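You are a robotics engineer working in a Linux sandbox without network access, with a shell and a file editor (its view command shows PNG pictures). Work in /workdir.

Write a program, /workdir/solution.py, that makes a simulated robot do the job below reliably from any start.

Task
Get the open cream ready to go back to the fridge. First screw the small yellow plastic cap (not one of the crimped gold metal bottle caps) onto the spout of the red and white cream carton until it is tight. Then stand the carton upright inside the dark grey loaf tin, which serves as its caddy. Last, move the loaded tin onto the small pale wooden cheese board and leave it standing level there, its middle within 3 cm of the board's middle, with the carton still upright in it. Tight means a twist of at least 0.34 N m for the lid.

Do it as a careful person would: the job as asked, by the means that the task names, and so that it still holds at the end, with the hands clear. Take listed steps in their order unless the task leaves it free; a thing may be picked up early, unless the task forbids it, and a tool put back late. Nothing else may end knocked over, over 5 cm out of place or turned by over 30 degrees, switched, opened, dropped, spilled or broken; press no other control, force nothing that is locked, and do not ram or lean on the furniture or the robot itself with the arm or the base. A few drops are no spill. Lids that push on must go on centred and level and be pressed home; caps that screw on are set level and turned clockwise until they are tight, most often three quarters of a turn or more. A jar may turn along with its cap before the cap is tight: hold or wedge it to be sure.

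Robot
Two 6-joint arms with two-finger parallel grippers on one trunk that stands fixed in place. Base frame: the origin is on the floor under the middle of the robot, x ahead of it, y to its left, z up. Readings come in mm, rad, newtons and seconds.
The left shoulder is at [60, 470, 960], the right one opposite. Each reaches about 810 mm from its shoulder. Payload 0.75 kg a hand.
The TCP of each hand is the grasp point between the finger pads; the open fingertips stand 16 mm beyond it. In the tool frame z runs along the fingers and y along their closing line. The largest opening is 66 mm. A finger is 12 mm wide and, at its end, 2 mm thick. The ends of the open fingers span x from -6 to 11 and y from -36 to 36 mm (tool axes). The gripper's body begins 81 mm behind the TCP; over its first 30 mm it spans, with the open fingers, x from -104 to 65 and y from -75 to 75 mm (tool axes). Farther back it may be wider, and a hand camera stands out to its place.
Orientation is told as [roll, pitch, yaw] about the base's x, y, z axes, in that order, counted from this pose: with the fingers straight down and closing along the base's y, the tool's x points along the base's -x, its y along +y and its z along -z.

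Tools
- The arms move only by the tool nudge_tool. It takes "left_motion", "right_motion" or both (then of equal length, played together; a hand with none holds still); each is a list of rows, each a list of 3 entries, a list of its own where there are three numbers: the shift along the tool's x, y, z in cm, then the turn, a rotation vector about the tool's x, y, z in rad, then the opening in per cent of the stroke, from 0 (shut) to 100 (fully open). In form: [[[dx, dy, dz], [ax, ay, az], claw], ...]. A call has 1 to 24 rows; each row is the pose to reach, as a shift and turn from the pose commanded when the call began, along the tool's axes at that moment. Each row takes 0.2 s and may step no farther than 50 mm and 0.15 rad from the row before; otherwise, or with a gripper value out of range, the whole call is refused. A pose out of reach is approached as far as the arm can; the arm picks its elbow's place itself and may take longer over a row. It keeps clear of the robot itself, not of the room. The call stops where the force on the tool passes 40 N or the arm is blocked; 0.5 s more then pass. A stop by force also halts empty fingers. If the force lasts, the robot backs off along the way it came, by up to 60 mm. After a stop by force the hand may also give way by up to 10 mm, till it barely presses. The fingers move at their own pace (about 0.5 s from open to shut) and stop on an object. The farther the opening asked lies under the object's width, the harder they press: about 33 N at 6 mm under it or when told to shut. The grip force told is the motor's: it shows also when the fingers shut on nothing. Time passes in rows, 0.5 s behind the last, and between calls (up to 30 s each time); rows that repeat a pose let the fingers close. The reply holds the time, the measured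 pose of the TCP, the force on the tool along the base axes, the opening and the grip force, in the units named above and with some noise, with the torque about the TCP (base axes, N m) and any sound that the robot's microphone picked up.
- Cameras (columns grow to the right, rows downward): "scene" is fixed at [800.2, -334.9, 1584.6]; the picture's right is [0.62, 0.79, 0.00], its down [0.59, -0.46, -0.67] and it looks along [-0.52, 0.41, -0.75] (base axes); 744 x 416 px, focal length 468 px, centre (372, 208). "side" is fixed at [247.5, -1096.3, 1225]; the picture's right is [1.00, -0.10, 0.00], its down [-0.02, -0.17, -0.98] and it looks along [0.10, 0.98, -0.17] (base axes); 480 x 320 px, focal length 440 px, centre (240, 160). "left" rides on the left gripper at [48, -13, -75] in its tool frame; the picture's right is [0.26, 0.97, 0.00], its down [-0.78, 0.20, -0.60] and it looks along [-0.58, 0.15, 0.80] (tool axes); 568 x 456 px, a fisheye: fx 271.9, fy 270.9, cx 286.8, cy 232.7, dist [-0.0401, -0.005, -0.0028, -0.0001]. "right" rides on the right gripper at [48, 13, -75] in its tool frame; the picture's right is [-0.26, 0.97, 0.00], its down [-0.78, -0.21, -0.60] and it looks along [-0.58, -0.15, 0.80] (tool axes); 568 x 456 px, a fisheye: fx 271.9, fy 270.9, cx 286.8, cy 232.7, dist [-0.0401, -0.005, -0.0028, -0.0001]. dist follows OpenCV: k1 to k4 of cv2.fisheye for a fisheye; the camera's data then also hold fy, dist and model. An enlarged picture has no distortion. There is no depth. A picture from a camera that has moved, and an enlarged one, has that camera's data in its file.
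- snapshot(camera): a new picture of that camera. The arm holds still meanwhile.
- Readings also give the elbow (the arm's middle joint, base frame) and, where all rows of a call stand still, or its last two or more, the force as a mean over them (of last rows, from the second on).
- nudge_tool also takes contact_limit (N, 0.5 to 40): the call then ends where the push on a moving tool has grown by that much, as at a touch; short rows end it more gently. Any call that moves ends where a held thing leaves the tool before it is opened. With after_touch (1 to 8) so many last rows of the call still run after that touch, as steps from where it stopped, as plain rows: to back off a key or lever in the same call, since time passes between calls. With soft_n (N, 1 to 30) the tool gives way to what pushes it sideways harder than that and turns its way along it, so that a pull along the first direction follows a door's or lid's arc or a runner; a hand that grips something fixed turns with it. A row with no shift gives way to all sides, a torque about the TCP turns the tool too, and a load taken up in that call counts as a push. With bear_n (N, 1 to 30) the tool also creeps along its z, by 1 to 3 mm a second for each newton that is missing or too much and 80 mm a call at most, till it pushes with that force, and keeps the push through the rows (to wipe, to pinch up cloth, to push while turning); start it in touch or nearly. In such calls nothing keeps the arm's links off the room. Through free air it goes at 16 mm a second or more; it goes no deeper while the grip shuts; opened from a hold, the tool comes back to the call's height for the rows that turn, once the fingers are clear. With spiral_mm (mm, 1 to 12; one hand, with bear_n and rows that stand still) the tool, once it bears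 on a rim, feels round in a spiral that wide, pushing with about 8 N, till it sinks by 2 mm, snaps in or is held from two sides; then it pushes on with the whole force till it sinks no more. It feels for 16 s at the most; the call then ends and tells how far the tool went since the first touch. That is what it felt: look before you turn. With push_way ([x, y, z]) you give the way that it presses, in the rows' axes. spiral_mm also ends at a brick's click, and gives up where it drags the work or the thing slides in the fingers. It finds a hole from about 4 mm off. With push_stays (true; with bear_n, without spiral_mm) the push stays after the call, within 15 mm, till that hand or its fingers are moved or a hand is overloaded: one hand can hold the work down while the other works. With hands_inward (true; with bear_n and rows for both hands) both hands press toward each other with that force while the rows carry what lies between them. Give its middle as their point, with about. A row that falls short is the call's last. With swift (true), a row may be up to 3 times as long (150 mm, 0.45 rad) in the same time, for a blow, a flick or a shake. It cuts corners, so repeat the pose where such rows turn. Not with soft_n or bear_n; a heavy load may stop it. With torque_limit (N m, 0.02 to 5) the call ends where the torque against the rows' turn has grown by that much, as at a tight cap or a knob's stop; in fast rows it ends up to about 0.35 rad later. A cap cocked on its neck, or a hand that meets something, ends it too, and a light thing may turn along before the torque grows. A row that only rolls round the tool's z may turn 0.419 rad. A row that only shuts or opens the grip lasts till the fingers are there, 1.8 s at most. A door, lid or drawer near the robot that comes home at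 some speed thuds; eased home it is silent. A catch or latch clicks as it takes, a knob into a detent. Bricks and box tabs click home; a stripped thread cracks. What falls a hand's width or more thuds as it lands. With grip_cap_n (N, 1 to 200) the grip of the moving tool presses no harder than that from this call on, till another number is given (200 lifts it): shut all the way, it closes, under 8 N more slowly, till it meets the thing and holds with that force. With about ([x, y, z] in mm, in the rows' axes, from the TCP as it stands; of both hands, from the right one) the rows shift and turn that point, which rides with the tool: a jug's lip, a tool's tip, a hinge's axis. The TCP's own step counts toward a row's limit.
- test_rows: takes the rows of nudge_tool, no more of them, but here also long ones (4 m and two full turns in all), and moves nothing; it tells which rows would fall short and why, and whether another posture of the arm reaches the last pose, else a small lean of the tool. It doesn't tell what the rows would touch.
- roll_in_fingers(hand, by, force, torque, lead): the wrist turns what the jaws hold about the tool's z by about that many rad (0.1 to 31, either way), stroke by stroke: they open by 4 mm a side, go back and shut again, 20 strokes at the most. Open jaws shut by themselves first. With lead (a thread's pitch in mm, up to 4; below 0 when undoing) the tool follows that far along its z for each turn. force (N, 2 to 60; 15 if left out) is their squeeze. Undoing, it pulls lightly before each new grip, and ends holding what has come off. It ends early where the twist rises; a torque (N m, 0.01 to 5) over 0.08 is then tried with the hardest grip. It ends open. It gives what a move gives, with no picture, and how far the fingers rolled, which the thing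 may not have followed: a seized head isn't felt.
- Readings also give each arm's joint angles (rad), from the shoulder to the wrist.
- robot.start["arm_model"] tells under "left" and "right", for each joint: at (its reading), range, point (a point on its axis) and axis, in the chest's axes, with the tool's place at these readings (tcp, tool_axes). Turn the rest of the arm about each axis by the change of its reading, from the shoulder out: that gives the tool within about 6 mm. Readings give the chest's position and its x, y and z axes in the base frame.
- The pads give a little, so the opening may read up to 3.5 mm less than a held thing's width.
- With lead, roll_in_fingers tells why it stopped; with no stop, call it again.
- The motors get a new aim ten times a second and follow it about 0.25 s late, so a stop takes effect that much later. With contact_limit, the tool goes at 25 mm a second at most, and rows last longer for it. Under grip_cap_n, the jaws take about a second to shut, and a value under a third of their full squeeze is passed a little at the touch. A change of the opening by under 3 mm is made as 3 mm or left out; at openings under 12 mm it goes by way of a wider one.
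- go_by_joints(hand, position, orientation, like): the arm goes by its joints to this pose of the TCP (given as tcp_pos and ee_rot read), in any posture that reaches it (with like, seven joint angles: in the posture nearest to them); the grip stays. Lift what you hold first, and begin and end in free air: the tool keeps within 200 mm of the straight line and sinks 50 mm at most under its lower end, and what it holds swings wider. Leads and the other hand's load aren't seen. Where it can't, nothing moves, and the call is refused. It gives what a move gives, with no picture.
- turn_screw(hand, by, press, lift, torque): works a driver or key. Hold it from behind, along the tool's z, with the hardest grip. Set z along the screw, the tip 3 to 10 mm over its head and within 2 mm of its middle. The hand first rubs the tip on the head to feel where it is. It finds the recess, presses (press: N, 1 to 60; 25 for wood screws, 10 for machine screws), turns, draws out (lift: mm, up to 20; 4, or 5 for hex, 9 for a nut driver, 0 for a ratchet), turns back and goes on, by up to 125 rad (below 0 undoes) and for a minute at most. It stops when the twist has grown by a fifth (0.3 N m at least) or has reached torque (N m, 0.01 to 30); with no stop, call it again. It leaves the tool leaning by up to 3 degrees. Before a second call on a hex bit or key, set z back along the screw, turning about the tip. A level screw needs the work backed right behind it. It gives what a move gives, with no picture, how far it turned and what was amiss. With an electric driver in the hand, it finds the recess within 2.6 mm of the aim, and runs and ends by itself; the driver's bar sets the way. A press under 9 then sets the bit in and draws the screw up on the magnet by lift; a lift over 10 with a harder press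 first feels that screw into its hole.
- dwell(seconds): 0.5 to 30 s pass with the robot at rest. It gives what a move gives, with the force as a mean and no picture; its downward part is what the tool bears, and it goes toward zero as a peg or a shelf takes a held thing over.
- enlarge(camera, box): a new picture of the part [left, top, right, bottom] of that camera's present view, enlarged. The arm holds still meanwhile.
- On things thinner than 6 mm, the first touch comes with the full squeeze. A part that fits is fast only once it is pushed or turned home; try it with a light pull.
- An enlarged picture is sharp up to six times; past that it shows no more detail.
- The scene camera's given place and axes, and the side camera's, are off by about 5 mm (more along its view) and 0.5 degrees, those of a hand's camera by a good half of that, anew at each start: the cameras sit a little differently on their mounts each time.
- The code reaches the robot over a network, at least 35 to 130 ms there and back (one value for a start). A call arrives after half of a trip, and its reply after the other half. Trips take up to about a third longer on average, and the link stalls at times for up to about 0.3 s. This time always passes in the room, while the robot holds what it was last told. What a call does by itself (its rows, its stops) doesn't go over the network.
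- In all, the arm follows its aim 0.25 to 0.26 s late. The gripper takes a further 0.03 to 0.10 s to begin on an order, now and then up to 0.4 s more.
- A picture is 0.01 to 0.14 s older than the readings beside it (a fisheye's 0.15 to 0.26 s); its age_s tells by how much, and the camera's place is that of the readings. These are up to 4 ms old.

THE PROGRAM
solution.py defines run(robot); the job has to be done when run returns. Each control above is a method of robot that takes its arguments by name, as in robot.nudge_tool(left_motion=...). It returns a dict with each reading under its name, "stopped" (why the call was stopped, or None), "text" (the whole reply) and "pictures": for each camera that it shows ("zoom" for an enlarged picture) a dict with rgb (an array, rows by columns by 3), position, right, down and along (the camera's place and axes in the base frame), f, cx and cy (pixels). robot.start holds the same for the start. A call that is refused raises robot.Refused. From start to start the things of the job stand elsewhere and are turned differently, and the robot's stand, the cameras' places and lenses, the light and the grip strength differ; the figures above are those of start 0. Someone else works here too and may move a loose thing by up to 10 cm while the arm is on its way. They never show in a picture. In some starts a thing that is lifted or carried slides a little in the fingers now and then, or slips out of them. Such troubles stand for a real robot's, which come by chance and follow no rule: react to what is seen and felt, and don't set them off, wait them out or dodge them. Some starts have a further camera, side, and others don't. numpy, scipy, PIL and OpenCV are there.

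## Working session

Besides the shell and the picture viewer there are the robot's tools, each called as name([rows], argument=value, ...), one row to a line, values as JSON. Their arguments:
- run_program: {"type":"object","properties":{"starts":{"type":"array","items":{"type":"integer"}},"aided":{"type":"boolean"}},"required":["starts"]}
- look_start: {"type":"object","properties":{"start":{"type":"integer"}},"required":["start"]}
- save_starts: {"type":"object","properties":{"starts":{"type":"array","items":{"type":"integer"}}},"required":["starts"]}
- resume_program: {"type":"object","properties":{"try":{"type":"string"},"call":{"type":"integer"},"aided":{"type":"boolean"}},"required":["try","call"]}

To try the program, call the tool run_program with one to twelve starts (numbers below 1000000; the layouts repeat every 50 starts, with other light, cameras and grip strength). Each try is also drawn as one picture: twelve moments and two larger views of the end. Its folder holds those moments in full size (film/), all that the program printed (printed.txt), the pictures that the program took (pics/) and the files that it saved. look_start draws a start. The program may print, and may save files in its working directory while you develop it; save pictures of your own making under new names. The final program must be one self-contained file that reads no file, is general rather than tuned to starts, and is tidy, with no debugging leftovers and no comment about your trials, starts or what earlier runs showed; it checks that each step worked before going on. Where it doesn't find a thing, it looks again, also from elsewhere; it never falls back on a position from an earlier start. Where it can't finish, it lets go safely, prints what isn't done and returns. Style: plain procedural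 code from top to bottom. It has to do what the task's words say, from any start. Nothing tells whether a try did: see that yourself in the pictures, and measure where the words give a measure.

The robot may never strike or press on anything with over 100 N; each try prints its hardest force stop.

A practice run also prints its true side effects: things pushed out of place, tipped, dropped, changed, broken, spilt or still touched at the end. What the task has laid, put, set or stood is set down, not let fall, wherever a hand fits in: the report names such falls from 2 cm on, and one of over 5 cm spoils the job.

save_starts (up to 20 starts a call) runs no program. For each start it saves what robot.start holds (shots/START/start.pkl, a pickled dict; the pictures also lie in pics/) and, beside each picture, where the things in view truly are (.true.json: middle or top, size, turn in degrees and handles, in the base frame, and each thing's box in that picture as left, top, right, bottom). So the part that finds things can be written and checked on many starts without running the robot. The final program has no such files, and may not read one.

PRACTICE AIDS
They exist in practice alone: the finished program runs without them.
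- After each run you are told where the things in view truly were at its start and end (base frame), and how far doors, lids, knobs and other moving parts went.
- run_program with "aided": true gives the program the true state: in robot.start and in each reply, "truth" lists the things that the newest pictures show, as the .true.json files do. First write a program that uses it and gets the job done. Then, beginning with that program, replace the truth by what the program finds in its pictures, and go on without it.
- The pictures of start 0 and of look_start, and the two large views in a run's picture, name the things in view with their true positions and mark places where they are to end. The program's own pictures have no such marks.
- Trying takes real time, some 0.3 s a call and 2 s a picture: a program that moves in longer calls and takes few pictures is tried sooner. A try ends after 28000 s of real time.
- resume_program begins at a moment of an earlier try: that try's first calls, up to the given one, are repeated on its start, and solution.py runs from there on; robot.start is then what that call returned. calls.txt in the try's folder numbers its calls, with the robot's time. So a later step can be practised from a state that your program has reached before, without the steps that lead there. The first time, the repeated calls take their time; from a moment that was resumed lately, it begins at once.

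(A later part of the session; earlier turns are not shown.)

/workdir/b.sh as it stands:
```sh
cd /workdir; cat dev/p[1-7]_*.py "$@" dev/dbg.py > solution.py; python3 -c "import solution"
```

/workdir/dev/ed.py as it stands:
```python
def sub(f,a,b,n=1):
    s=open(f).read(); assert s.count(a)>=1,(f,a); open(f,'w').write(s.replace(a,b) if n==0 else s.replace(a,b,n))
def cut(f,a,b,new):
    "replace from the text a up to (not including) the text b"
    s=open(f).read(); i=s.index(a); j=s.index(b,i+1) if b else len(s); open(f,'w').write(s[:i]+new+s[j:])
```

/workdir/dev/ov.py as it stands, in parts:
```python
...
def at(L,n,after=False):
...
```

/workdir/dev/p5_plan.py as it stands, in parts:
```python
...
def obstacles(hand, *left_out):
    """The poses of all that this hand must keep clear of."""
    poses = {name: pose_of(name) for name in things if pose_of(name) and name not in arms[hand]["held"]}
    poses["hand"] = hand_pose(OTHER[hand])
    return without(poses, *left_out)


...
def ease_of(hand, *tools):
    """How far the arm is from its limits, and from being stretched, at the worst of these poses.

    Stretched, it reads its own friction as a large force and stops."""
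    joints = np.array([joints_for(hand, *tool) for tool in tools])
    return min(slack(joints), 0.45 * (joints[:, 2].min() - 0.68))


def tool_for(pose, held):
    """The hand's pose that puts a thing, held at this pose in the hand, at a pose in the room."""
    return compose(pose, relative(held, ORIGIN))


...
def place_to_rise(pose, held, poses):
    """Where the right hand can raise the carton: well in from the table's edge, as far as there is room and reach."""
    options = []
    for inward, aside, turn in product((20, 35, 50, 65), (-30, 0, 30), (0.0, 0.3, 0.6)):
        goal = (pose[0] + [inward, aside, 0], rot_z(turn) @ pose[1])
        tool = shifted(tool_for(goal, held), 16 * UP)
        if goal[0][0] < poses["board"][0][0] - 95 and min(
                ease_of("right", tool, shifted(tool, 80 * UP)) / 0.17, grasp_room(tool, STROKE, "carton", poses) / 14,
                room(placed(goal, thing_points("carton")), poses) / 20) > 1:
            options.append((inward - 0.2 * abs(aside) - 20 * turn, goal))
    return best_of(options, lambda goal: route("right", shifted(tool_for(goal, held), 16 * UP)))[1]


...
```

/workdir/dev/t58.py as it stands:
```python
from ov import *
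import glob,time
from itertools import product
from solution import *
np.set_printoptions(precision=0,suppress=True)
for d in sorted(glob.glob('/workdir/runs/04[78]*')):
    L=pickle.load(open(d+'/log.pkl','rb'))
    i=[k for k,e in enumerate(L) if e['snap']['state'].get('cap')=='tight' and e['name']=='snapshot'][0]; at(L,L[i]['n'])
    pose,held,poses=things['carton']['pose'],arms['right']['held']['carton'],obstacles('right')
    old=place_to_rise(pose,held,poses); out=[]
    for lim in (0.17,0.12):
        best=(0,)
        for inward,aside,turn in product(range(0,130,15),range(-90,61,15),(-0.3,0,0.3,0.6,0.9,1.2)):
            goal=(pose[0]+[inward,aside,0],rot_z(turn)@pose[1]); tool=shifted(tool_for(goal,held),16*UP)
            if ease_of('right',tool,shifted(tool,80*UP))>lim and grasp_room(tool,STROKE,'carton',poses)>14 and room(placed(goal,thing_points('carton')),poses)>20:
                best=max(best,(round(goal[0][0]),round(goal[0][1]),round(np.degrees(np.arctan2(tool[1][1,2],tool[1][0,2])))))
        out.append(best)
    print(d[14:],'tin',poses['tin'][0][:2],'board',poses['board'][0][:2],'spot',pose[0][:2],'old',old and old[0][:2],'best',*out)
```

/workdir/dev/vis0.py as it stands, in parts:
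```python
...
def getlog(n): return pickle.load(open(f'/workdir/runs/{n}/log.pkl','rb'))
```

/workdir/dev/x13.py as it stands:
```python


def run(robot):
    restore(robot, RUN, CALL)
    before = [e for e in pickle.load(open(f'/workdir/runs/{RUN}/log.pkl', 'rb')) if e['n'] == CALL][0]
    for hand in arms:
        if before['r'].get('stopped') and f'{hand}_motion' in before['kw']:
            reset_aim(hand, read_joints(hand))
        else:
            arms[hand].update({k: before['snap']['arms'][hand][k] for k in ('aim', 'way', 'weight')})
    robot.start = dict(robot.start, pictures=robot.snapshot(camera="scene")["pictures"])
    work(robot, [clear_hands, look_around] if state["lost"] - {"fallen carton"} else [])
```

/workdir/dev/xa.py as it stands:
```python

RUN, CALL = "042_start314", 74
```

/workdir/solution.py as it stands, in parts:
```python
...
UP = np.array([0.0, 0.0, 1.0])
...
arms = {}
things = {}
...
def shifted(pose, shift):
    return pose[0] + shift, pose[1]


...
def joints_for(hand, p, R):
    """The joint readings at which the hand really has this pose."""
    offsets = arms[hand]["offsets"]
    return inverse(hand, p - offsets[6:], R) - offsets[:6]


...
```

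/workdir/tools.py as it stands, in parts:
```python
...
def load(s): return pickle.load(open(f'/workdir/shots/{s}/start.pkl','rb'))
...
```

```bash
cd /workdir/dev; sed -i "s|L=pickle.load(open(d+'/log.pkl','rb'))|L=getlog(d[14:])|" t58.py; cat lg.py | head -20; timeout 550 python3 t58.py
```

```text
import sys,glob,os; sys.path.insert(0,'/workdir')
from tools import *
def rundir(n=None):
    if n is None: return max(glob.glob('/workdir/runs/*'),key=lambda d:os.path.getmtime(d+'/printed.txt') if os.path.exists(d+'/printed.txt') else 0)
    return sorted(glob.glob(f'/workdir/runs/{n}*'))[0]
def getlog(n=None):
    L=pickle.load(open(rundir(n)+'/log.pkl','rb'))
    for e in L:
        for p in e['r']['pictures'].values(): p['rgb']=cv2.imdecode(p['rgb'],1)
    return L
047_start400 tin [362. -62.] board [528. -36.] spot [351. 125.] old [386. 125.] best (396, 125, 28) (396, 140, 28)
047_start401 tin [ 350. -200.] board [ 495. -139.] spot [335. 111.] old [385. 111.] best (455, 111, 34) (455, 141, 68)
047_start402 tin [ 371. -172.] board [524. -51.] spot [356. 121.] old [421.  91.] best (431, 136, 42) (476, 136, 42)
047_start403 tin [373. -35.] board [523.  10.] spot [357. 150.] old None best (372, 180, 46) (402, 150, 29)
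047_start404 tin [355. -59.] board [ 526. -114.] spot [337. 167.] old [357. 167.] best (367, 167, 43) (397, 137, 25)
047_start405 tin [ 401. -259.] board [551. -91.] spot [352. 122.] old [417. 122.] best (472, 107, 72) (472, 122, 72)
047_start406 tin [ 434. -131.] board [577. -27.] spot [419. 150.] old [439. 120.] best (449, 135, 44) (464, 105, 26)
047_start407 tin [ 364. -159.] board [ 524. -108.] spot [333.  95.] old [353. 125.] best (453, 110, 34) (453, 155, 68)
047_start408 tin [397. -94.] board [ 550. -141.] spot [379. 138.] old [399. 138.] best (424, 108, 26) (439, 123, 26)
047_start409 tin [ 377. -125.] board [527.  42.] spot [363. 143.] old [398. 143.] best (408, 158, 43) (408, 173, 43)
047_start410 tin [403. -79.] board [528. -72.] spot [363.  97.] old [413. 127.] best (423, 127, 33) (423, 142, 33)
047_start411 tin [ 357. -194.] board [525. -82.] spot [335.  60.] old [400.  60.] best (455, 105, 30) (455, 120, 30)
048_start20 tin [ 354. -131.] board [499. -88.] spot [341.  80.] old [391.  80.] best (461, 65, 91) (461, 80, 91)
048_start21 tin [ 359. -142.] board [525. -60.] spot [346. 110.] old [411. 110.] best (436, 140, 43) (466, 140, 43)
048_start22 tin [ 434. -104.] board [580. -96.] spot [417. 154.] old [437. 124.] best (477, 79, 24) (477, 94, 24)
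048_start23 tin [347. -62.] board [522. -55.] spot [334. 129.] old [369. 129.] best (364, 159, 36) (364, 174, 36)
048_start24 tin [ 397. -164.] board [ 543. -137.] spot [371. 132.] old [436. 132.] best (491, 87, 24) (491, 132, 41)
048_start25 tin [363. -80.] board [510. -27.] spot [350. 161.] old [370. 161.] best (395, 131, 27) (395, 131, 27)
048_start26 tin [ 395. -226.] board [ 549. -141.] spot [378. 139.] old [443. 139.] best (498, 94, 74) (498, 124, 40)
048_start27 tin [382. -95.] board [526.  33.] spot [410. 130.] old None best (0,) (410, 160, 39)
048_start28 tin [ 378. -259.] board [524. -84.] spot [366.  84.] old [416.  84.] best (486, 84, 31) (486, 99, 66)
048_start29 tin [ 343. -165.] board [489. -88.] spot [330.  82.] old [380.  82.] best (450, 142, 41) (450, 142, 41)
048_start30 tin [ 369. -132.] board [525. -39.] spot [356. 141.] old [421. 141.] best (416, 141, 36) (446, 141, 36)
048_start31 tin [ 347. -156.] board [504. -89.] spot [330.  72.] old [395.  72.] best (450, 117, 32) (450, 132, 32)
```

```bash
cd /workdir/dev; python3 - <<'E'
from ed import *
sub('p5_plan.py','product((20, 35, 50, 65), (-30, 0, 30), (0.0, 0.3, 0.6))','product(range(10, 111, 10), range(-45, 31, 15), (-0.3, -0.15, 0.0, 0.3, 0.6))')
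sub('p5_plan.py','''poses["board"][0][0] - 95 and min(
                ease_of("right", tool, shifted(tool, 80 * UP)) / 0.17,''','''poses["board"][0][0] - 90 and min(
                ease_of("right", tool, shifted(tool, 80 * UP)) / 0.125,''')
sub('p5_plan.py','0.2 * abs(aside) - 20 * turn, goal','0.15 * abs(aside) - 15 * abs(turn), goal')
E
cd ..; sh b.sh; cd dev; cat > t58.py <<'E'
from ov import *
import glob,time
from solution import *
np.set_printoptions(precision=0,suppress=True)
for d in sorted(glob.glob('/workdir/runs/04[78]*')):
    L=getlog(d[14:])
    i=[k for k,e in enumerate(L) if e['snap']['state'].get('cap')=='tight' and e['name']=='snapshot'][0]; at(L,L[i]['n'])
    pose,held,poses=things['carton']['pose'],arms['right']['held']['carton'],obstacles('right'); t0=time.time()
    g=place_to_rise(pose,held,poses)
    tool=g and shifted(tool_for(g,held),16*UP)
    print(d[14:],'spot',pose[0][:2],'new',g and g[0][:2],'short of aim',g and round(poses['board'][0][0]-90-g[0][0]),g and ('head %.0f'%np.degrees(np.arctan2(tool[1][1,2],tool[1][0,2])),np.degrees(joints_for('right',*shifted(tool,80*UP)))),'%.1fs'%(time.time()-t0))
E
export OMP_NUM_THREADS=1 OPENBLAS_NUM_THREADS=1; python3 t58.py & timeout 500 python3 mock.py 60 130; wait
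```

```text
047_start400 spot [351. 125.] new [391. 125.] short of aim 47 ('head 28', array([ 74.,  37.,  64., -74.,  47., -97.])) 0.3s
047_start401 spot [335. 111.] new [395. 111.] short of aim 10 ('head 34', array([  71.,   31.,   72.,  -74.,   37., -101.])) 0.2s
047_start402 spot [356. 121.] new [426. 121.] short of aim 7 ('head 25', array([  72.,   39.,   57.,  -68.,   44., -102.])) 0.3s
047_start403 spot [357. 150.] new [397. 150.] short of aim 36 ('head 29', array([ 73.,  41.,  56., -70.,  44., -99.])) 0.3s
047_start404 spot [337. 167.] new [397. 137.] short of aim 40 ('head 25', array([ 75.,  42.,  55., -73.,  49., -99.])) 0.4s
047_start405 spot [352. 122.] new [452. 122.] short of aim 9 ('head 38', array([  64.,   37.,   63.,  -64.,   27., -110.])) 0.4s
047_start406 spot [419. 150.] new [479. 120.] short of aim 8 ('head 35', array([  62.,   39.,   58.,  -57.,   31., -117.])) 0.2s
047_start407 spot [333.  95.] new [433. 110.] short of aim 2 ('head 34', array([  66.,   33.,   69.,  -70.,   34., -101.])) 0.4s
047_start408 spot [379. 138.] new [439. 123.] short of aim 21 ('head 26', array([  70.,   41.,   56.,  -71.,   42., -103.])) 0.3s
047_start409 spot [363. 143.] new [413. 173.] short of aim 24 ('head 43', array([  69.,   40.,   56.,  -57.,   28., -119.])) 0.3s
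047_start410 spot [363.  97.] new [433. 112.] short of aim 6 ('head 33', array([  67.,   36.,   65.,  -68.,   37., -105.])) 0.3s
047_start411 spot [335.  60.] new [425.  60.] short of aim 10 ('head 30', array([ 66.,  27.,  81., -79.,  38., -91.])) 0.3s
048_start20 spot [341.  80.] new [401.  80.] short of aim 8 ('head 22', array([ 73.,  32.,  71., -74.,  50., -95.])) 0.2s
048_start21 spot [346. 110.] new [426. 110.] short of aim 9 ('head 26', array([ 70.,  36.,  64., -70.,  43., -99.])) 0.3s
048_start22 spot [417. 154.] new [457. 124.] short of aim 34 ('head 32', array([  66.,   40.,   58.,  -66.,   37., -110.])) 0.3s
048_start23 spot [334. 129.] new [364. 129.] short of aim 68 ('head 19', array([ 78.,  41.,  55., -69.,  57., -98.])) 0.3s
048_start24 spot [371. 132.] new [451. 132.] short of aim 3 ('head 41', array([  64.,   35.,   66.,  -63.,   22., -111.])) 0.3s
048_start25 spot [350. 161.] new [400. 131.] short of aim 20 ('head 27', array([ 72.,  39.,  60., -70.,  46., -96.])) 0.3s
048_start26 spot [378. 139.] new [458. 139.] short of aim 2 ('head 40', array([  62.,   39.,   59.,  -53.,   27., -121.])) 0.3s
048_start27 spot [410. 130.] new None short of aim None None 0.1s
048_start28 spot [366.  84.] new [426.  84.] short of aim 8 ('head 14', array([ 73.,  41.,  58., -76.,  58., -99.])) 0.2s
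048_start29 spot [330.  82.] new [390.  82.] short of aim 9 ('head 24', array([ 72.,  29.,  77., -76.,  46., -88.])) 0.2s
048_start30 spot [356. 141.] new [426. 141.] short of aim 10 ('head 36', array([  68.,   38.,   60.,  -62.,   35., -110.])) 0.3s
048_start31 spot [330.  72.] new [410.  72.] short of aim 4 ('head 15', array([ 74.,  35.,  67., -77.,  56., -92.])) 0.3s
72 board [542.  61.] cap [420. 257.] tin [ 361. -235.] carton [434. 162.] 77 l:carton r:carton l:cap [take the tin 0.44] r:tin r lift -12 q1 40 q2 65 2s
76 board [584.  25.] cap [469. 243.] tin [ 404. -228.] carton [400. 183.] 78 l:carton r:carton l:cap [take the tin 0.33] r:tin r lift -5 q1 40 q2 64 2s
bad 0 of 70
```

```bash
cd /workdir; head -3 runs/032_start2/calls.txt; sed -n '130,138p' runs/032_start2/calls.txt; printf '\nRUN, CALL = "032_start2", 136\n' > dev/xa.py; sh b.sh dev/x13.py dev/xa.py; python3 - <<'E'
import pickle
L=pickle.load(open('/workdir/runs/032_start2/log.pkl','rb'))
for e in L:
    if e['n'] in(136,137): print(e['n'],e['name'],e['r'].get('time_s'),e['r'].get('stopped'),e['snap']['state'].keys(),e['snap']['state'].get('lost'),e['snap']['arms']['right']['load'])
E
```

```text
1 0.2 s snapshot
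2 2.2 s snapshot
3 5.0 s nudge_tool
130 228.8 s snapshot
131 230.8 s nudge_tool
132 230.9 s snapshot
133 233.8 s nudge_tool
134 235.2 s nudge_tool
135 235.2 s snapshot
136 239.3 s nudge_tool
137 240.1 s nudge_tool
138 242.3 s nudge_tool
136 nudge_tool 239.3 stopped in row 15 (right hand): the held thing left the tool; the commanded pose is now the measured one dict_keys(['lost', 'cap', 'covariance', "cap's place", 'dbg']) {'cap', 'fallen carton'} carton
137 nudge_tool 240.1 None dict_keys(['lost', 'cap', 'covariance', "cap's place", 'dbg']) {'cap', 'carton', 'fallen carton'} None
```

resume_program(try="032_start2", call=136, aided=true)

```text
start 2: the program ran to its end; ended at 433 s after 113 calls; force stops 0; side effects: none; picture: runs/049_start2/film.png
truly, at the start (base frame, mm): light cream carton middle [411.0, 125.0, 926.0], turned 130.0 degrees; loaf tin top [373.0, -174.0, 864.0], turned 90.0 degrees; loaf tin middle [373.0, -174.0, 895.0], turned 90.0 degrees; cheese board middle [525.0, -53.0, 872.0], turned 90.0 degrees; lid middle [420.0, 207.0, 865.0], turned 90.0 degrees; butter dish middle [650.0, 67.0, 872.0], turned 90.0 degrees
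truly, at the end (base frame, mm): light cream carton middle [510.0, 3.0, 955.0], turned 97.0 degrees; loaf tin top [527.0, -55.0, 889.0], turned 91.0 degrees; loaf tin middle [527.0, -55.0, 920.0], turned 91.0 degrees; cheese board middle [526.0, -54.0, 872.0], turned 90.0 degrees; lid middle [510.0, 3.0, 1020.0], turned -172.0 degrees
done
```

```bash
cd /workdir; grep -v "candidate" runs/049_start2/trace.txt | cut -c1-200 | head -60
```

```text
[250 #142]   seen scene+ board [525.2 -51.8] 90 q0.75 e[-0.8  2.2] tin [ 372.3 -170.5] 90 q0.75 e[-0.7  3.5]
[250 #143]   seen scene tin [ 372.4 -170.5] 90 q0.66 e[-0.6  3.5] board [525.2 -51.8] 89 q0.75 e[-0.8  2.2]
[250 #143]   seen scene fallen carton [404.  75.] -58 q0.62 e[-14.   2.]
[250 #143] raise False left [387.4 160.  860. ] -58.47
[257 #145]   seen left board [524.9 -51.8] 90 q0.67 e[-1.1  2.2]
[261 #147]   seen left fallen carton [407.9  77.5] -52 q0.46 e[-10.1   4.5] board [525.  -51.9] 90 q0.59 e[-1.   2.1]
[265 #150]   seen left fallen carton [408.   77.5] -51 q0.55 e[-10.    4.5] board [525.1 -52. ] 90 q0.64 e[-0.9  2. ]
[268 #151] close on fallen carton miss [-0.4  1.  -2.3]
[269 #152] gripped l p [407.3  76.9 890.7] F [ 6.  -7.6  1.5] M [0.35, 0.24, 0.02] o 54.30 g 12.40 q5 5.61 
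[269 #152]    TRUE fallen carton [412, 68, 900] y-178 t81
[272 #153] lifted l p [406.9  77.  918.6] F [ 0.2 -1.1 -6.4] M [0.09, -0.04, -0.01] o 54.30 g 13.30 q5 5.35 
[272 #153]    TRUE fallen carton [412, 68, 928] y-177 t81
[274 #154] over [387.6 159.7 906.7] l p [389.1 159.9 906.6] F [ 9.7 -6.5 -3.2] M [0.2, 0.37, -0.01] o 56.70 g 14.00 q5 23.54 
[274 #154]    TRUE cap [426, 97, 923] y-145 t78 carton [393, 151, 909] y172 t78 tin [373, -174, 895] y90 t0 board [526, -54, 872] y90 t0
[276 #155] low l p [385.5 158.  903.8] F [-0.5 -0.2  1.7] M [0.08, -0.05, -0.07] o 56.70 g 13.40 q5 23.25 
[276 #155]    TRUE fallen carton [389, 149, 906] y172 t78
[279 #156] down [387.6 159.7 890.7] goal [387.4 160.  860. ] l p [388.1 161.9 889.2] F [ 0.7 -0.3 -1.8] M [-0.09, -0.03, 0.02] o 56.20 g 13.50 q5 23.63 
[279 #156]    TRUE fallen carton [392, 152, 892] y-155 t89
[280 #157] let go l p [388.  161.7 889.2] F [ 0.1 -0.6 -2.1] M [-0.02, -0.16, 0.02] o 65.90 g 0.10 q5 23.76 
[280 #157]    TRUE fallen carton [395, 154, 888] y-64 t91
[282 #159]   seen left board [525.  -51.8] 90 q0.80 e[-1.   2.2]
[282 #160]   seen scene fallen carton [392.9 161.3] -59 q0.63 e[-2.1  7.3] tin [ 372.2 -170.6] 90 q0.67 e[-0.8  3.4] board [525. -52.] 90 q0.73 e[-1.  2.]
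[282 #160] raise True left [392.9 161.3 860. ] -79.21
[288 #162]   seen left fallen carton [392.7 160.3] -59 q0.52 e[-2.3  6.3] board [525.  -51.7] 89 q0.84 e[-1.   2.3]
[290 #164]   seen left fallen carton [392.9 160. ] -59 q0.47 e[-2.1  6. ] board [524.9 -51.4] 90 q0.86 e[-1.1  2.6]
[294 #165] close on fallen carton miss [-0.1 -2.1  0.1]
[295 #166] gripped l p [401.9 146.7 893.5] F [ 1.8 -1.   0.1] M [0.13, 0.04, -0.04] o 53.70 g 13.20 q5 15.94 
[295 #166]    TRUE fallen carton [396, 154, 888] y-41 t91
[298 #167] lifted l p [400.8 146.6 947. ] F [ 3.5 -3.4 -5.5] M [0.0, 0.05, -0.01] o 53.70 g 12.80 q5 16.67 
[298 #167]    TRUE carton [394, 155, 941] y112 t87
[298 #168]   load carton 0.28 moved [-7.   0.9  6.2] [ 0.2 -2.4  0.2] tilt [ 28.5 -49.7]
[305 #170] over [390.3 171.4 946.6] l p [393.  171.6 952.1] F [ 0.   0.5 -6.1] M [-0.12, 0.0, 0.05] o 54.00 g 13.30 q5 147.66 
[305 #170]    TRUE cap [393, 167, 1003] y-167 t3 carton [393, 164, 939] y102 t3 tin [373, -174, 895] y90 t0 board [526, -54, 872] y90 t0
[305 #171]   load carton 0.24 moved [0. 0. 0.] [0. 0. 0.] tilt [0.4 1.3]
[307 #172] low l p [391.  171.2 946.4] F [ 2.2 -0.6  4.4] M [0.49, 0.01, 0.11] o 54.00 g 13.30 q5 149.15 
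[307 #172]    TRUE carton [391, 164, 933] y101 t2
[310 #173] down [390.3 171.4 930.6] goal [392.9 161.3 860. ] l p [389.2 169.5 939.9] F [-2.6 -2.9  6.5] M [-0.27, 0.06, 0.18] o 54.00 g 13.60 q5 151.36 
[310 #173]    TRUE carton [389, 162, 927] y101 t1
[311 #174] let go l p [389.  169.4 939.7] F [-0.5  0.1 -1.6] M [-0.2, -0.02, 0.03] o 65.90 g 0.00 q5 151.21 
[311 #174]    TRUE carton [390, 162, 926] y101 t0
[314 #177]   seen scene carton [387.3 162.2] -81 q0.54 e[-2.7  0.2] tin [ 372.4 -170.8] 90 q0.68 e[-0.6  3.2] board [524.9 -52.1] 90 q0.72 e[-1.1  1.9]
[314 #177] as it is -0.71
[314 #177] spot 1.50 [362.4  62.  860. ]
[319 #179]   seen left carton [389.3 162.5] -80 q0.35 e[-0.7  0.5] tin [ 371.4 -171.3] 90 q0.55 e[-1.6  2.7] board [524.8 -51.6] 90 q0.68 e[-1.2  2.4]
[321 #181]   seen left carton [389.5 162.5] -79 q0.39 e[-0.5  0.5] tin [ 371.2 -171.4] 90 q0.75 e[-1.8  2.6] board [525.1 -51.5] 90 q0.71 e[-0.9  2.5]
[324 #182] close on carton miss [-0.4 -0.4  0.2]
[325 #183] gripped l p [390.3 162.9 956.5] F [-3.1  2.8 -0.5] M [-0.22, -0.05, 0.05] o 53.70 g 13.10 q5 46.20 
[325 #183]    TRUE carton [391, 163, 927] y101 t0
[327 #184] lifted l p [390.4 162.3 968.3] F [ 0.9 -0.7 -6.5] M [0.03, -0.17, 0.02] o 53.70 g 12.40 q5 45.51 
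[327 #184]    TRUE carton [391, 162, 939] y101 t0
[327 #185]   load carton 0.46 moved [-1.1 -0.3 -0.8] [ 0.8 -0.2  0.4] tilt [1.  0.1]
[330 #186] over [361.5  62.3 971.3] l p [360.4  61.4 971.1] F [-5.1  6.  -4.2] M [0.14, -0.03, 0.0] o 53.70 g 12.90 q5 26.22 
[330 #186]    TRUE cap [361, 61, 1006] y-163 t1 carton [362, 62, 942] y106 t1 tin [373, -174, 895] y90 t0 board [526, -54, 872] y90 t0
[330 #187]   load carton 0.47 moved [ 0.3 -0.3  0.6] [ 0.   0.3 -1.1] tilt [ 0.3 -0.2]
[332 #188] low l p [362.6  62.9 966.5] F [ 14.2 -15.6   1.6] M [0.16, 0.35, -0.01] o 53.70 g 12.90 q5 27.37 
[332 #188]    TRUE carton [364, 63, 937] y105 t1
[334 #189] down [361.1  62.6 956. ] goal [362.4  62.  860. ] l p [362.   62.3 955.7] F [ 6.7 -7.   4.7] M [-0.07, 0.14, -0.04] o 53.70 g 12.80 q5 27.68 
[334 #189]    TRUE carton [363, 62, 927] y105 t1
[336 #190] let go l p [362.   62.4 955.6] F [ 2.4 -3.   2.7] M [0.17, 0.3, -0.03] o 65.90 g 0.10 q5 27.60 
[336 #190]    TRUE carton [364, 63, 926] y105 t0
```

View /workdir/runs/049_start2/film.png

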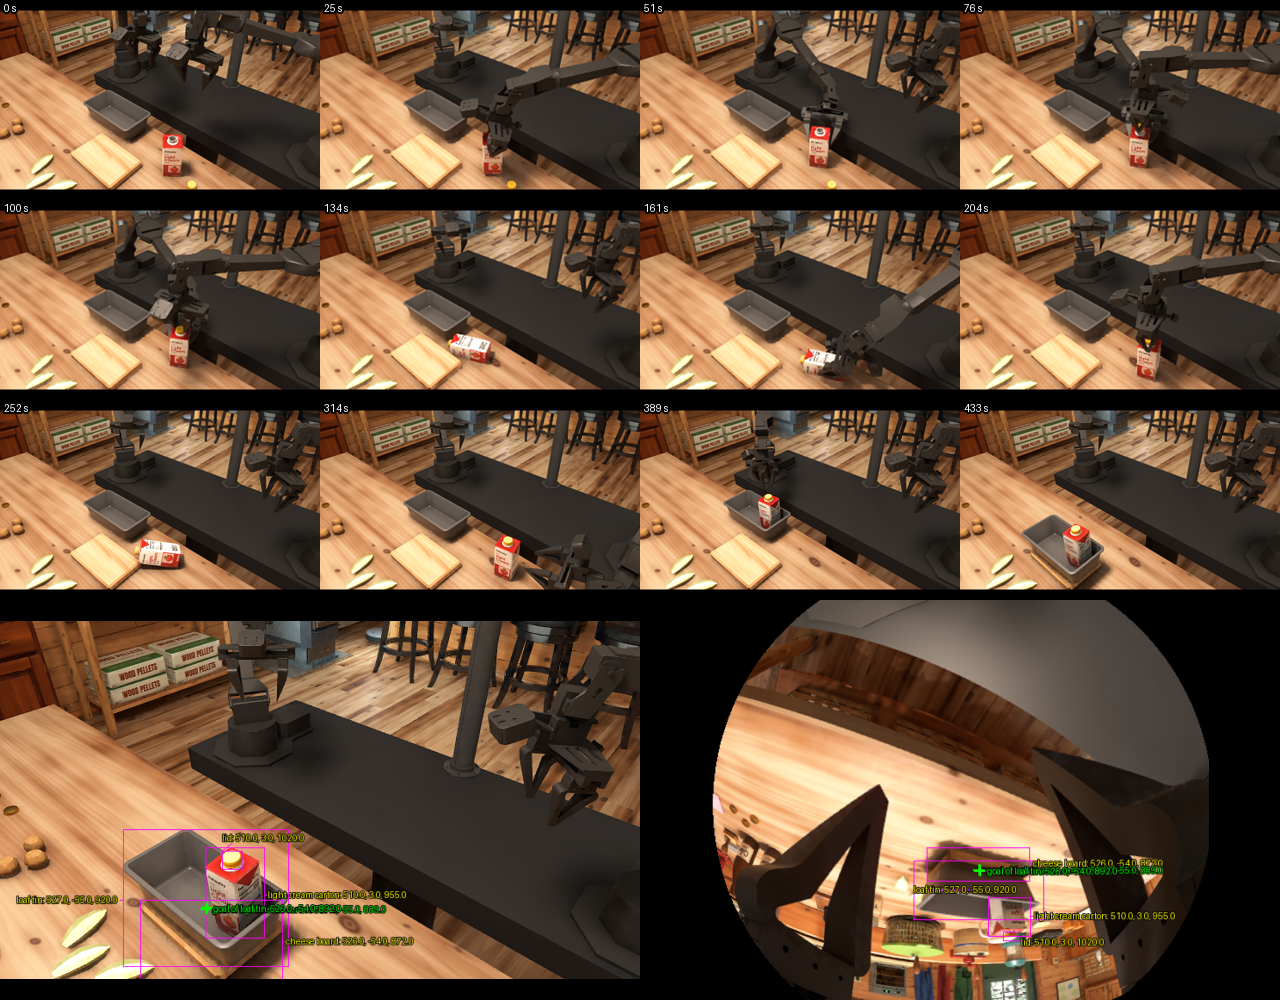

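```bash
cd /workdir && cat b.sh && sh b.sh && wc -l solution.py dev/p*.py && python3 -c "import ast;ast.parse(open('solution.py').read());print('ok')" && cat dev/final.py && ls runs | tail -5
```

```text
cd /workdir; cat dev/p[1-7]_*.py "$@" dev/dbg.py > solution.py; python3 -c "import solution"
  2044 solution.py
   309 dev/p1_motion.py
   149 dev/p2_shapes.py
   349 dev/p3_see.py
   200 dev/p4_find.py
   340 dev/p5_plan.py
   277 dev/p6_handle.py
   341 dev/p7_job.py
     9 dev/pics.py
  4018 total
ok
"build the tidy solution.py from the parts"
import glob,re,ast
src=''.join(open(f).read() for f in sorted(glob.glob('/workdir/dev/p[1-7]_*.py')))
out=[]
for line in src.split('\n'):
    if re.match(r"\s*(say\(|show\(|tell\(|state\['dbg'\])",line): continue
    out.append(re.sub(r"; (say|show|tell)\(.*$",'',line))
s='\n'.join(out)
a='''    set_up(robot)
    work(robot, [survey])


def work(robot, chores):
'''
assert a in s
s=s.replace(a,'''    set_up(robot)
    chores = [survey]
''')
ast.parse(s); assert not re.search(r"\b(say|show|tell)\(|dbg|truth",s)
open('/workdir/solution.py','w').write(s)
print(len(s.split('\n')),'lines, longest',max(map(len,s.split('\n'))))
048_start28
048_start29
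048_start30
048_start31
049_start2
```

run_program(starts=[425,453,454,457,423,412,413,414,415,416,417,418])

```text
start 425: the program ran to its end; ended at 232 s after 142 calls; force stops 0; side effects: none; picture: runs/050_start425/film.png
truly, at the start (base frame, mm): light cream carton middle [359.0, 253.0, 926.0], turned 91.0 degrees; loaf tin top [362.0, -79.0, 864.0], turned 90.0 degrees; loaf tin middle [362.0, -79.0, 895.0], turned 90.0 degrees; cheese board middle [509.0, -26.0, 872.0], turned -92.0 degrees; lid middle [420.0, 245.0, 865.0], turned 90.0 degrees; butter dish middle [650.0, 105.0, 872.0], turned 90.0 degrees
truly, at the end (base frame, mm): light cream carton middle [506.0, 29.0, 955.0], turned -4.0 degrees; loaf tin top [513.0, -27.0, 889.0], turned 88.0 degrees; loaf tin middle [513.0, -27.0, 920.0], turned 88.0 degrees; cheese board middle [509.0, -26.0, 872.0], turned -92.0 degrees; lid middle [506.0, 29.0, 1020.0], turned 177.0 degrees
done

start 453: the program ran to its end; ended at 201 s after 117 calls; force stops 0; side effects: none; picture: runs/050_start453/film.png
truly, at the start (base frame, mm): light cream carton middle [502.0, 252.0, 926.0], turned 45.0 degrees; loaf tin top [374.0, -36.0, 864.0], turned 90.0 degrees; loaf tin middle [374.0, -36.0, 895.0], turned 90.0 degrees; cheese board middle [525.0, 7.0, 872.0], turned 90.0 degrees; lid middle [420.0, 267.0, 865.0], turned 90.0 degrees; butter dish middle [650.0, 127.0, 872.0], turned 90.0 degrees; cream jug middle [780.0, 224.0, 910.0], turned 90.0 degrees; endive leaf middle [670.0, -11.0, 865.0], turned 148.0 degrees
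truly, at the end (base frame, mm): light cream carton middle [514.0, -45.0, 955.0], turned -3.0 degrees; loaf tin top [526.0, 5.0, 889.0], turned 87.0 degrees; loaf tin middle [526.0, 5.0, 920.0], turned 87.0 degrees; cheese board middle [525.0, 7.0, 872.0], turned 90.0 degrees; lid middle [514.0, -45.0, 1020.0], turned -13.0 degrees
done

start 454: the program ran to its end; ended at 227 s after 133 calls; force stops 0; side effects: none; picture: runs/050_start454/film.png
truly, at the start (base frame, mm): light cream carton middle [538.0, 126.0, 926.0], turned 1.0 degrees; loaf tin top [355.0, -58.0, 864.0], turned 90.0 degrees; loaf tin middle [355.0, -58.0, 895.0], turned 90.0 degrees; cheese board middle [525.0, -114.0, 872.0], turned 90.0 degrees; kitchen scale tare button middle [615.0, 706.0, 879.0], slid to -0.0 (shut 0.0, open 2.0); lid middle [420.0, 146.0, 865.0], turned 90.0 degrees; kitchen scale middle [670.0, 620.0, 869.0], turned -180.0 degrees
truly, at the end (base frame, mm): light cream carton middle [517.0, -60.0, 955.0], turned 1.0 degrees; loaf tin top [525.0, -115.0, 889.0], turned 90.0 degrees; loaf tin middle [525.0, -115.0, 920.0], turned 90.0 degrees; cheese board middle [525.0, -114.0, 872.0], turned 90.0 degrees; lid middle [517.0, -60.0, 1020.0], turned -49.0 degrees
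truly, parts that move: kitchen scale tare button slides from 0 (shut) to 2 (open) mm: -0 at the start, -0 to -0 on the way, -0 at the end
done

start 457: the program ran to its end; ended at 198 s after 119 calls; force stops 0; side effects: none; picture: runs/050_start457/film.png
truly, at the start (base frame, mm): light cream carton middle [335.0, 162.0, 926.0], turned -165.0 degrees; loaf tin top [364.0, -156.0, 864.0], turned 90.0 degrees; loaf tin middle [364.0, -156.0, 895.0], turned 90.0 degrees; cheese board middle [525.0, -108.0, 872.0], turned 90.0 degrees; lid middle [420.0, 152.0, 865.0], turned 90.0 degrees; butter dish middle [650.0, 12.0, 872.0], turned 90.0 degrees
truly, at the end (base frame, mm): light cream carton middle [516.0, -52.0, 955.0], turned -180.0 degrees; loaf tin top [526.0, -106.0, 889.0], turned 91.0 degrees; loaf tin middle [526.0, -106.0, 920.0], turned 91.0 degrees; cheese board middle [525.0, -108.0, 872.0], turned 90.0 degrees; lid middle [516.0, -52.0, 1020.0], turned -154.0 degrees
done

start 423: the program ran to its end; ended at 206 s after 124 calls; force stops 0; side effects: none; picture: runs/050_start423/film.png
truly, at the start (base frame, mm): light cream carton middle [514.0, 96.0, 926.0], turned 3.0 degrees; loaf tin top [350.0, -61.0, 864.0], turned 90.0 degrees; loaf tin middle [350.0, -61.0, 895.0], turned 90.0 degrees; cheese board middle [525.0, -55.0, 872.0], turned 90.0 degrees; kitchen scale tare button middle [615.0, 706.0, 879.0], slid to -0.0 (shut 0.0, open 2.0); lid middle [420.0, 205.0, 865.0], turned 90.0 degrees; kitchen scale middle [670.0, 620.0, 869.0], turned -180.0 degrees; endive leaf middle [670.0, -73.0, 865.0], turned 148.0 degrees
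truly, at the end (base frame, mm): light cream carton middle [515.0, 2.0, 955.0], turned 1.0 degrees; loaf tin top [524.0, -51.0, 889.0], turned 91.0 degrees; loaf tin middle [524.0, -51.0, 920.0], turned 91.0 degrees; cheese board middle [525.0, -55.0, 872.0], turned 90.0 degrees
truly, parts that move: kitchen scale tare button slides from 0 (shut) to 2 (open) mm: -0 at the start, -0 to -0 on the way, -0 at the end
done

start 412: the program ran to its end; ended at 207 s after 120 calls; force stops 0; side effects: none; picture: runs/050_start412/film.png
truly, at the start (base frame, mm): light cream carton middle [393.0, 64.0, 926.0], turned -143.0 degrees; loaf tin top [347.0, -123.0, 864.0], turned 90.0 degrees; loaf tin middle [347.0, -123.0, 895.0], turned 90.0 degrees; cheese board middle [525.0, -10.0, 872.0], turned 90.0 degrees; lid middle [420.0, 250.0, 865.0], turned 90.0 degrees; butter dish middle [650.0, 110.0, 872.0], turned 90.0 degrees
truly, at the end (base frame, mm): light cream carton middle [513.0, 50.0, 955.0], turned 158.0 degrees; loaf tin top [525.0, -8.0, 889.0], turned 92.0 degrees; loaf tin middle [525.0, -8.0, 920.0], turned 92.0 degrees; cheese board middle [525.0, -10.0, 872.0], turned 90.0 degrees; lid middle [513.0, 50.0, 1020.0], turned -80.0 degrees
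done

start 413: the program ran to its end; ended at 213 s after 123 calls; force stops 0; side effects: none; picture: runs/050_start413/film.png
truly, at the start (base frame, mm): light cream carton middle [438.0, 99.0, 926.0], turned 24.0 degrees; loaf tin top [349.0, -192.0, 864.0], turned 90.0 degrees; loaf tin middle [349.0, -192.0, 895.0], turned 90.0 degrees; cheese board middle [498.0, -90.0, 872.0], turned 90.0 degrees; lid middle [393.0, 170.0, 865.0], turned 90.0 degrees; endive leaf middle [643.0, -108.0, 865.0], turned 148.0 degrees; butter dish middle [623.0, 30.0, 872.0], turned 90.0 degrees
truly, at the end (base frame, mm): light cream carton middle [493.0, -32.0, 955.0], turned 1.0 degrees; loaf tin top [501.0, -87.0, 889.0], turned 91.0 degrees; loaf tin middle [501.0, -87.0, 920.0], turned 91.0 degrees; cheese board middle [498.0, -90.0, 872.0], turned 90.0 degrees; lid middle [493.0, -32.0, 1020.0], turned -91.0 degrees
done

start 414: the program ran to its end; ended at 225 s after 140 calls; force stops 0; side effects: none; picture: runs/050_start414/film.png
truly, at the start (base frame, mm): light cream carton middle [335.0, 43.0, 926.0], turned 80.0 degrees; loaf tin top [355.0, -142.0, 864.0], turned 90.0 degrees; loaf tin middle [355.0, -142.0, 895.0], turned 90.0 degrees; cheese board middle [525.0, -66.0, 872.0], turned 90.0 degrees; lid middle [420.0, 194.0, 865.0], turned 90.0 degrees
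truly, at the end (base frame, mm): light cream carton middle [517.0, -7.0, 955.0], turned 90.0 degrees; loaf tin top [528.0, -64.0, 889.0], turned 89.0 degrees; loaf tin middle [528.0, -64.0, 920.0], turned 89.0 degrees; cheese board middle [525.0, -66.0, 872.0], turned 90.0 degrees; lid middle [517.0, -7.0, 1020.0], turned -135.0 degrees
done

start 415: the program ran to its end; ended at 198 s after 117 calls; force stops 0; side effects: none; picture: runs/050_start415/film.png
truly, at the start (base frame, mm): light cream carton middle [392.0, 126.0, 926.0], turned 107.0 degrees; loaf tin top [360.0, -82.0, 864.0], turned 90.0 degrees; loaf tin middle [360.0, -82.0, 895.0], turned 90.0 degrees; cheese board middle [525.0, -39.0, 872.0], turned 90.0 degrees; lid middle [420.0, 221.0, 865.0], turned 90.0 degrees; butter dish middle [650.0, 81.0, 872.0], turned 90.0 degrees
truly, at the end (base frame, mm): light cream carton middle [517.0, 20.0, 955.0], turned 91.0 degrees; loaf tin top [529.0, -36.0, 889.0], turned 91.0 degrees; loaf tin middle [529.0, -36.0, 920.0], turned 91.0 degrees; cheese board middle [525.0, -39.0, 872.0], turned 90.0 degrees; lid middle [517.0, 20.0, 1020.0], turned -160.0 degrees
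done

start 416: the program ran to its end; ended at 245 s after 141 calls; force stops 0; side effects: none; picture: runs/050_start416/film.png
truly, at the start (base frame, mm): light cream carton middle [517.0, 284.0, 926.0], turned -4.0 degrees; loaf tin top [377.0, -51.0, 864.0], turned 90.0 degrees; loaf tin middle [377.0, -51.0, 895.0], turned 90.0 degrees; cheese board middle [525.0, 33.0, 872.0], turned 90.0 degrees; lid middle [420.0, 293.0, 865.0], turned 90.0 degrees; crown cap middle [615.0, -564.0, 863.0], turned 90.0 degrees; walnut middle [635.0, -395.0, 875.0], turned 90.0 degrees
truly, at the end (base frame, mm): light cream carton middle [520.0, -17.0, 955.0], turned -105.0 degrees; loaf tin top [528.0, 36.0, 889.0], turned 91.0 degrees; loaf tin middle [528.0, 36.0, 920.0], turned 91.0 degrees; cheese board middle [525.0, 33.0, 872.0], turned 90.0 degrees; lid middle [520.0, -17.0, 1020.0], turned -111.0 degrees
trouble: the carton is not in the right hand
done

start 417: the program ran to its end; ended at 222 s after 126 calls; force stops 0; side effects: none; picture: runs/050_start417/film.png
truly, at the start (base frame, mm): light cream carton middle [496.0, 109.0, 926.0], turned 137.0 degrees; loaf tin top [354.0, -233.0, 864.0], turned 90.0 degrees; loaf tin middle [354.0, -233.0, 895.0], turned 90.0 degrees; cheese board middle [525.0, -62.0, 872.0], turned 90.0 degrees; lid middle [420.0, 198.0, 865.0], turned 90.0 degrees
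truly, at the end (base frame, mm): light cream carton middle [548.0, -10.0, 955.0], turned 91.0 degrees; loaf tin top [531.0, -71.0, 889.0], turned 91.0 degrees; loaf tin middle [531.0, -71.0, 920.0], turned 91.0 degrees; cheese board middle [531.0, -60.0, 872.0], turned 90.0 degrees
done

start 418: the program ran to its end; ended at 218 s after 125 calls; force stops 0; side effects: none; picture: runs/050_start418/film.png
truly, at the start (base frame, mm): light cream carton middle [503.0, 216.0, 926.0], turned -124.0 degrees; loaf tin top [359.0, -208.0, 864.0], turned 90.0 degrees; loaf tin middle [359.0, -208.0, 895.0], turned 90.0 degrees; cheese board middle [525.0, -91.0, 872.0], turned 90.0 degrees; kitchen scale tare button middle [615.0, 706.0, 879.0], slid to -0.0 (shut 0.0, open 2.0); lid middle [420.0, 169.0, 865.0], turned 90.0 degrees; kitchen scale middle [670.0, 620.0, 869.0], turned 180.0 degrees
truly, at the end (base frame, mm): light cream carton middle [515.0, -35.0, 955.0], turned -179.0 degrees; loaf tin top [524.0, -89.0, 889.0], turned 92.0 degrees; loaf tin middle [524.0, -89.0, 920.0], turned 92.0 degrees; cheese board middle [525.0, -91.0, 872.0], turned 90.0 degrees; lid middle [515.0, -35.0, 1020.0], turned 81.0 degrees
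truly, parts that move: kitchen scale tare button slides from 0 (shut) to 2 (open) mm: -0 at the start, -0 to -0 on the way, -0 at the end
done
```

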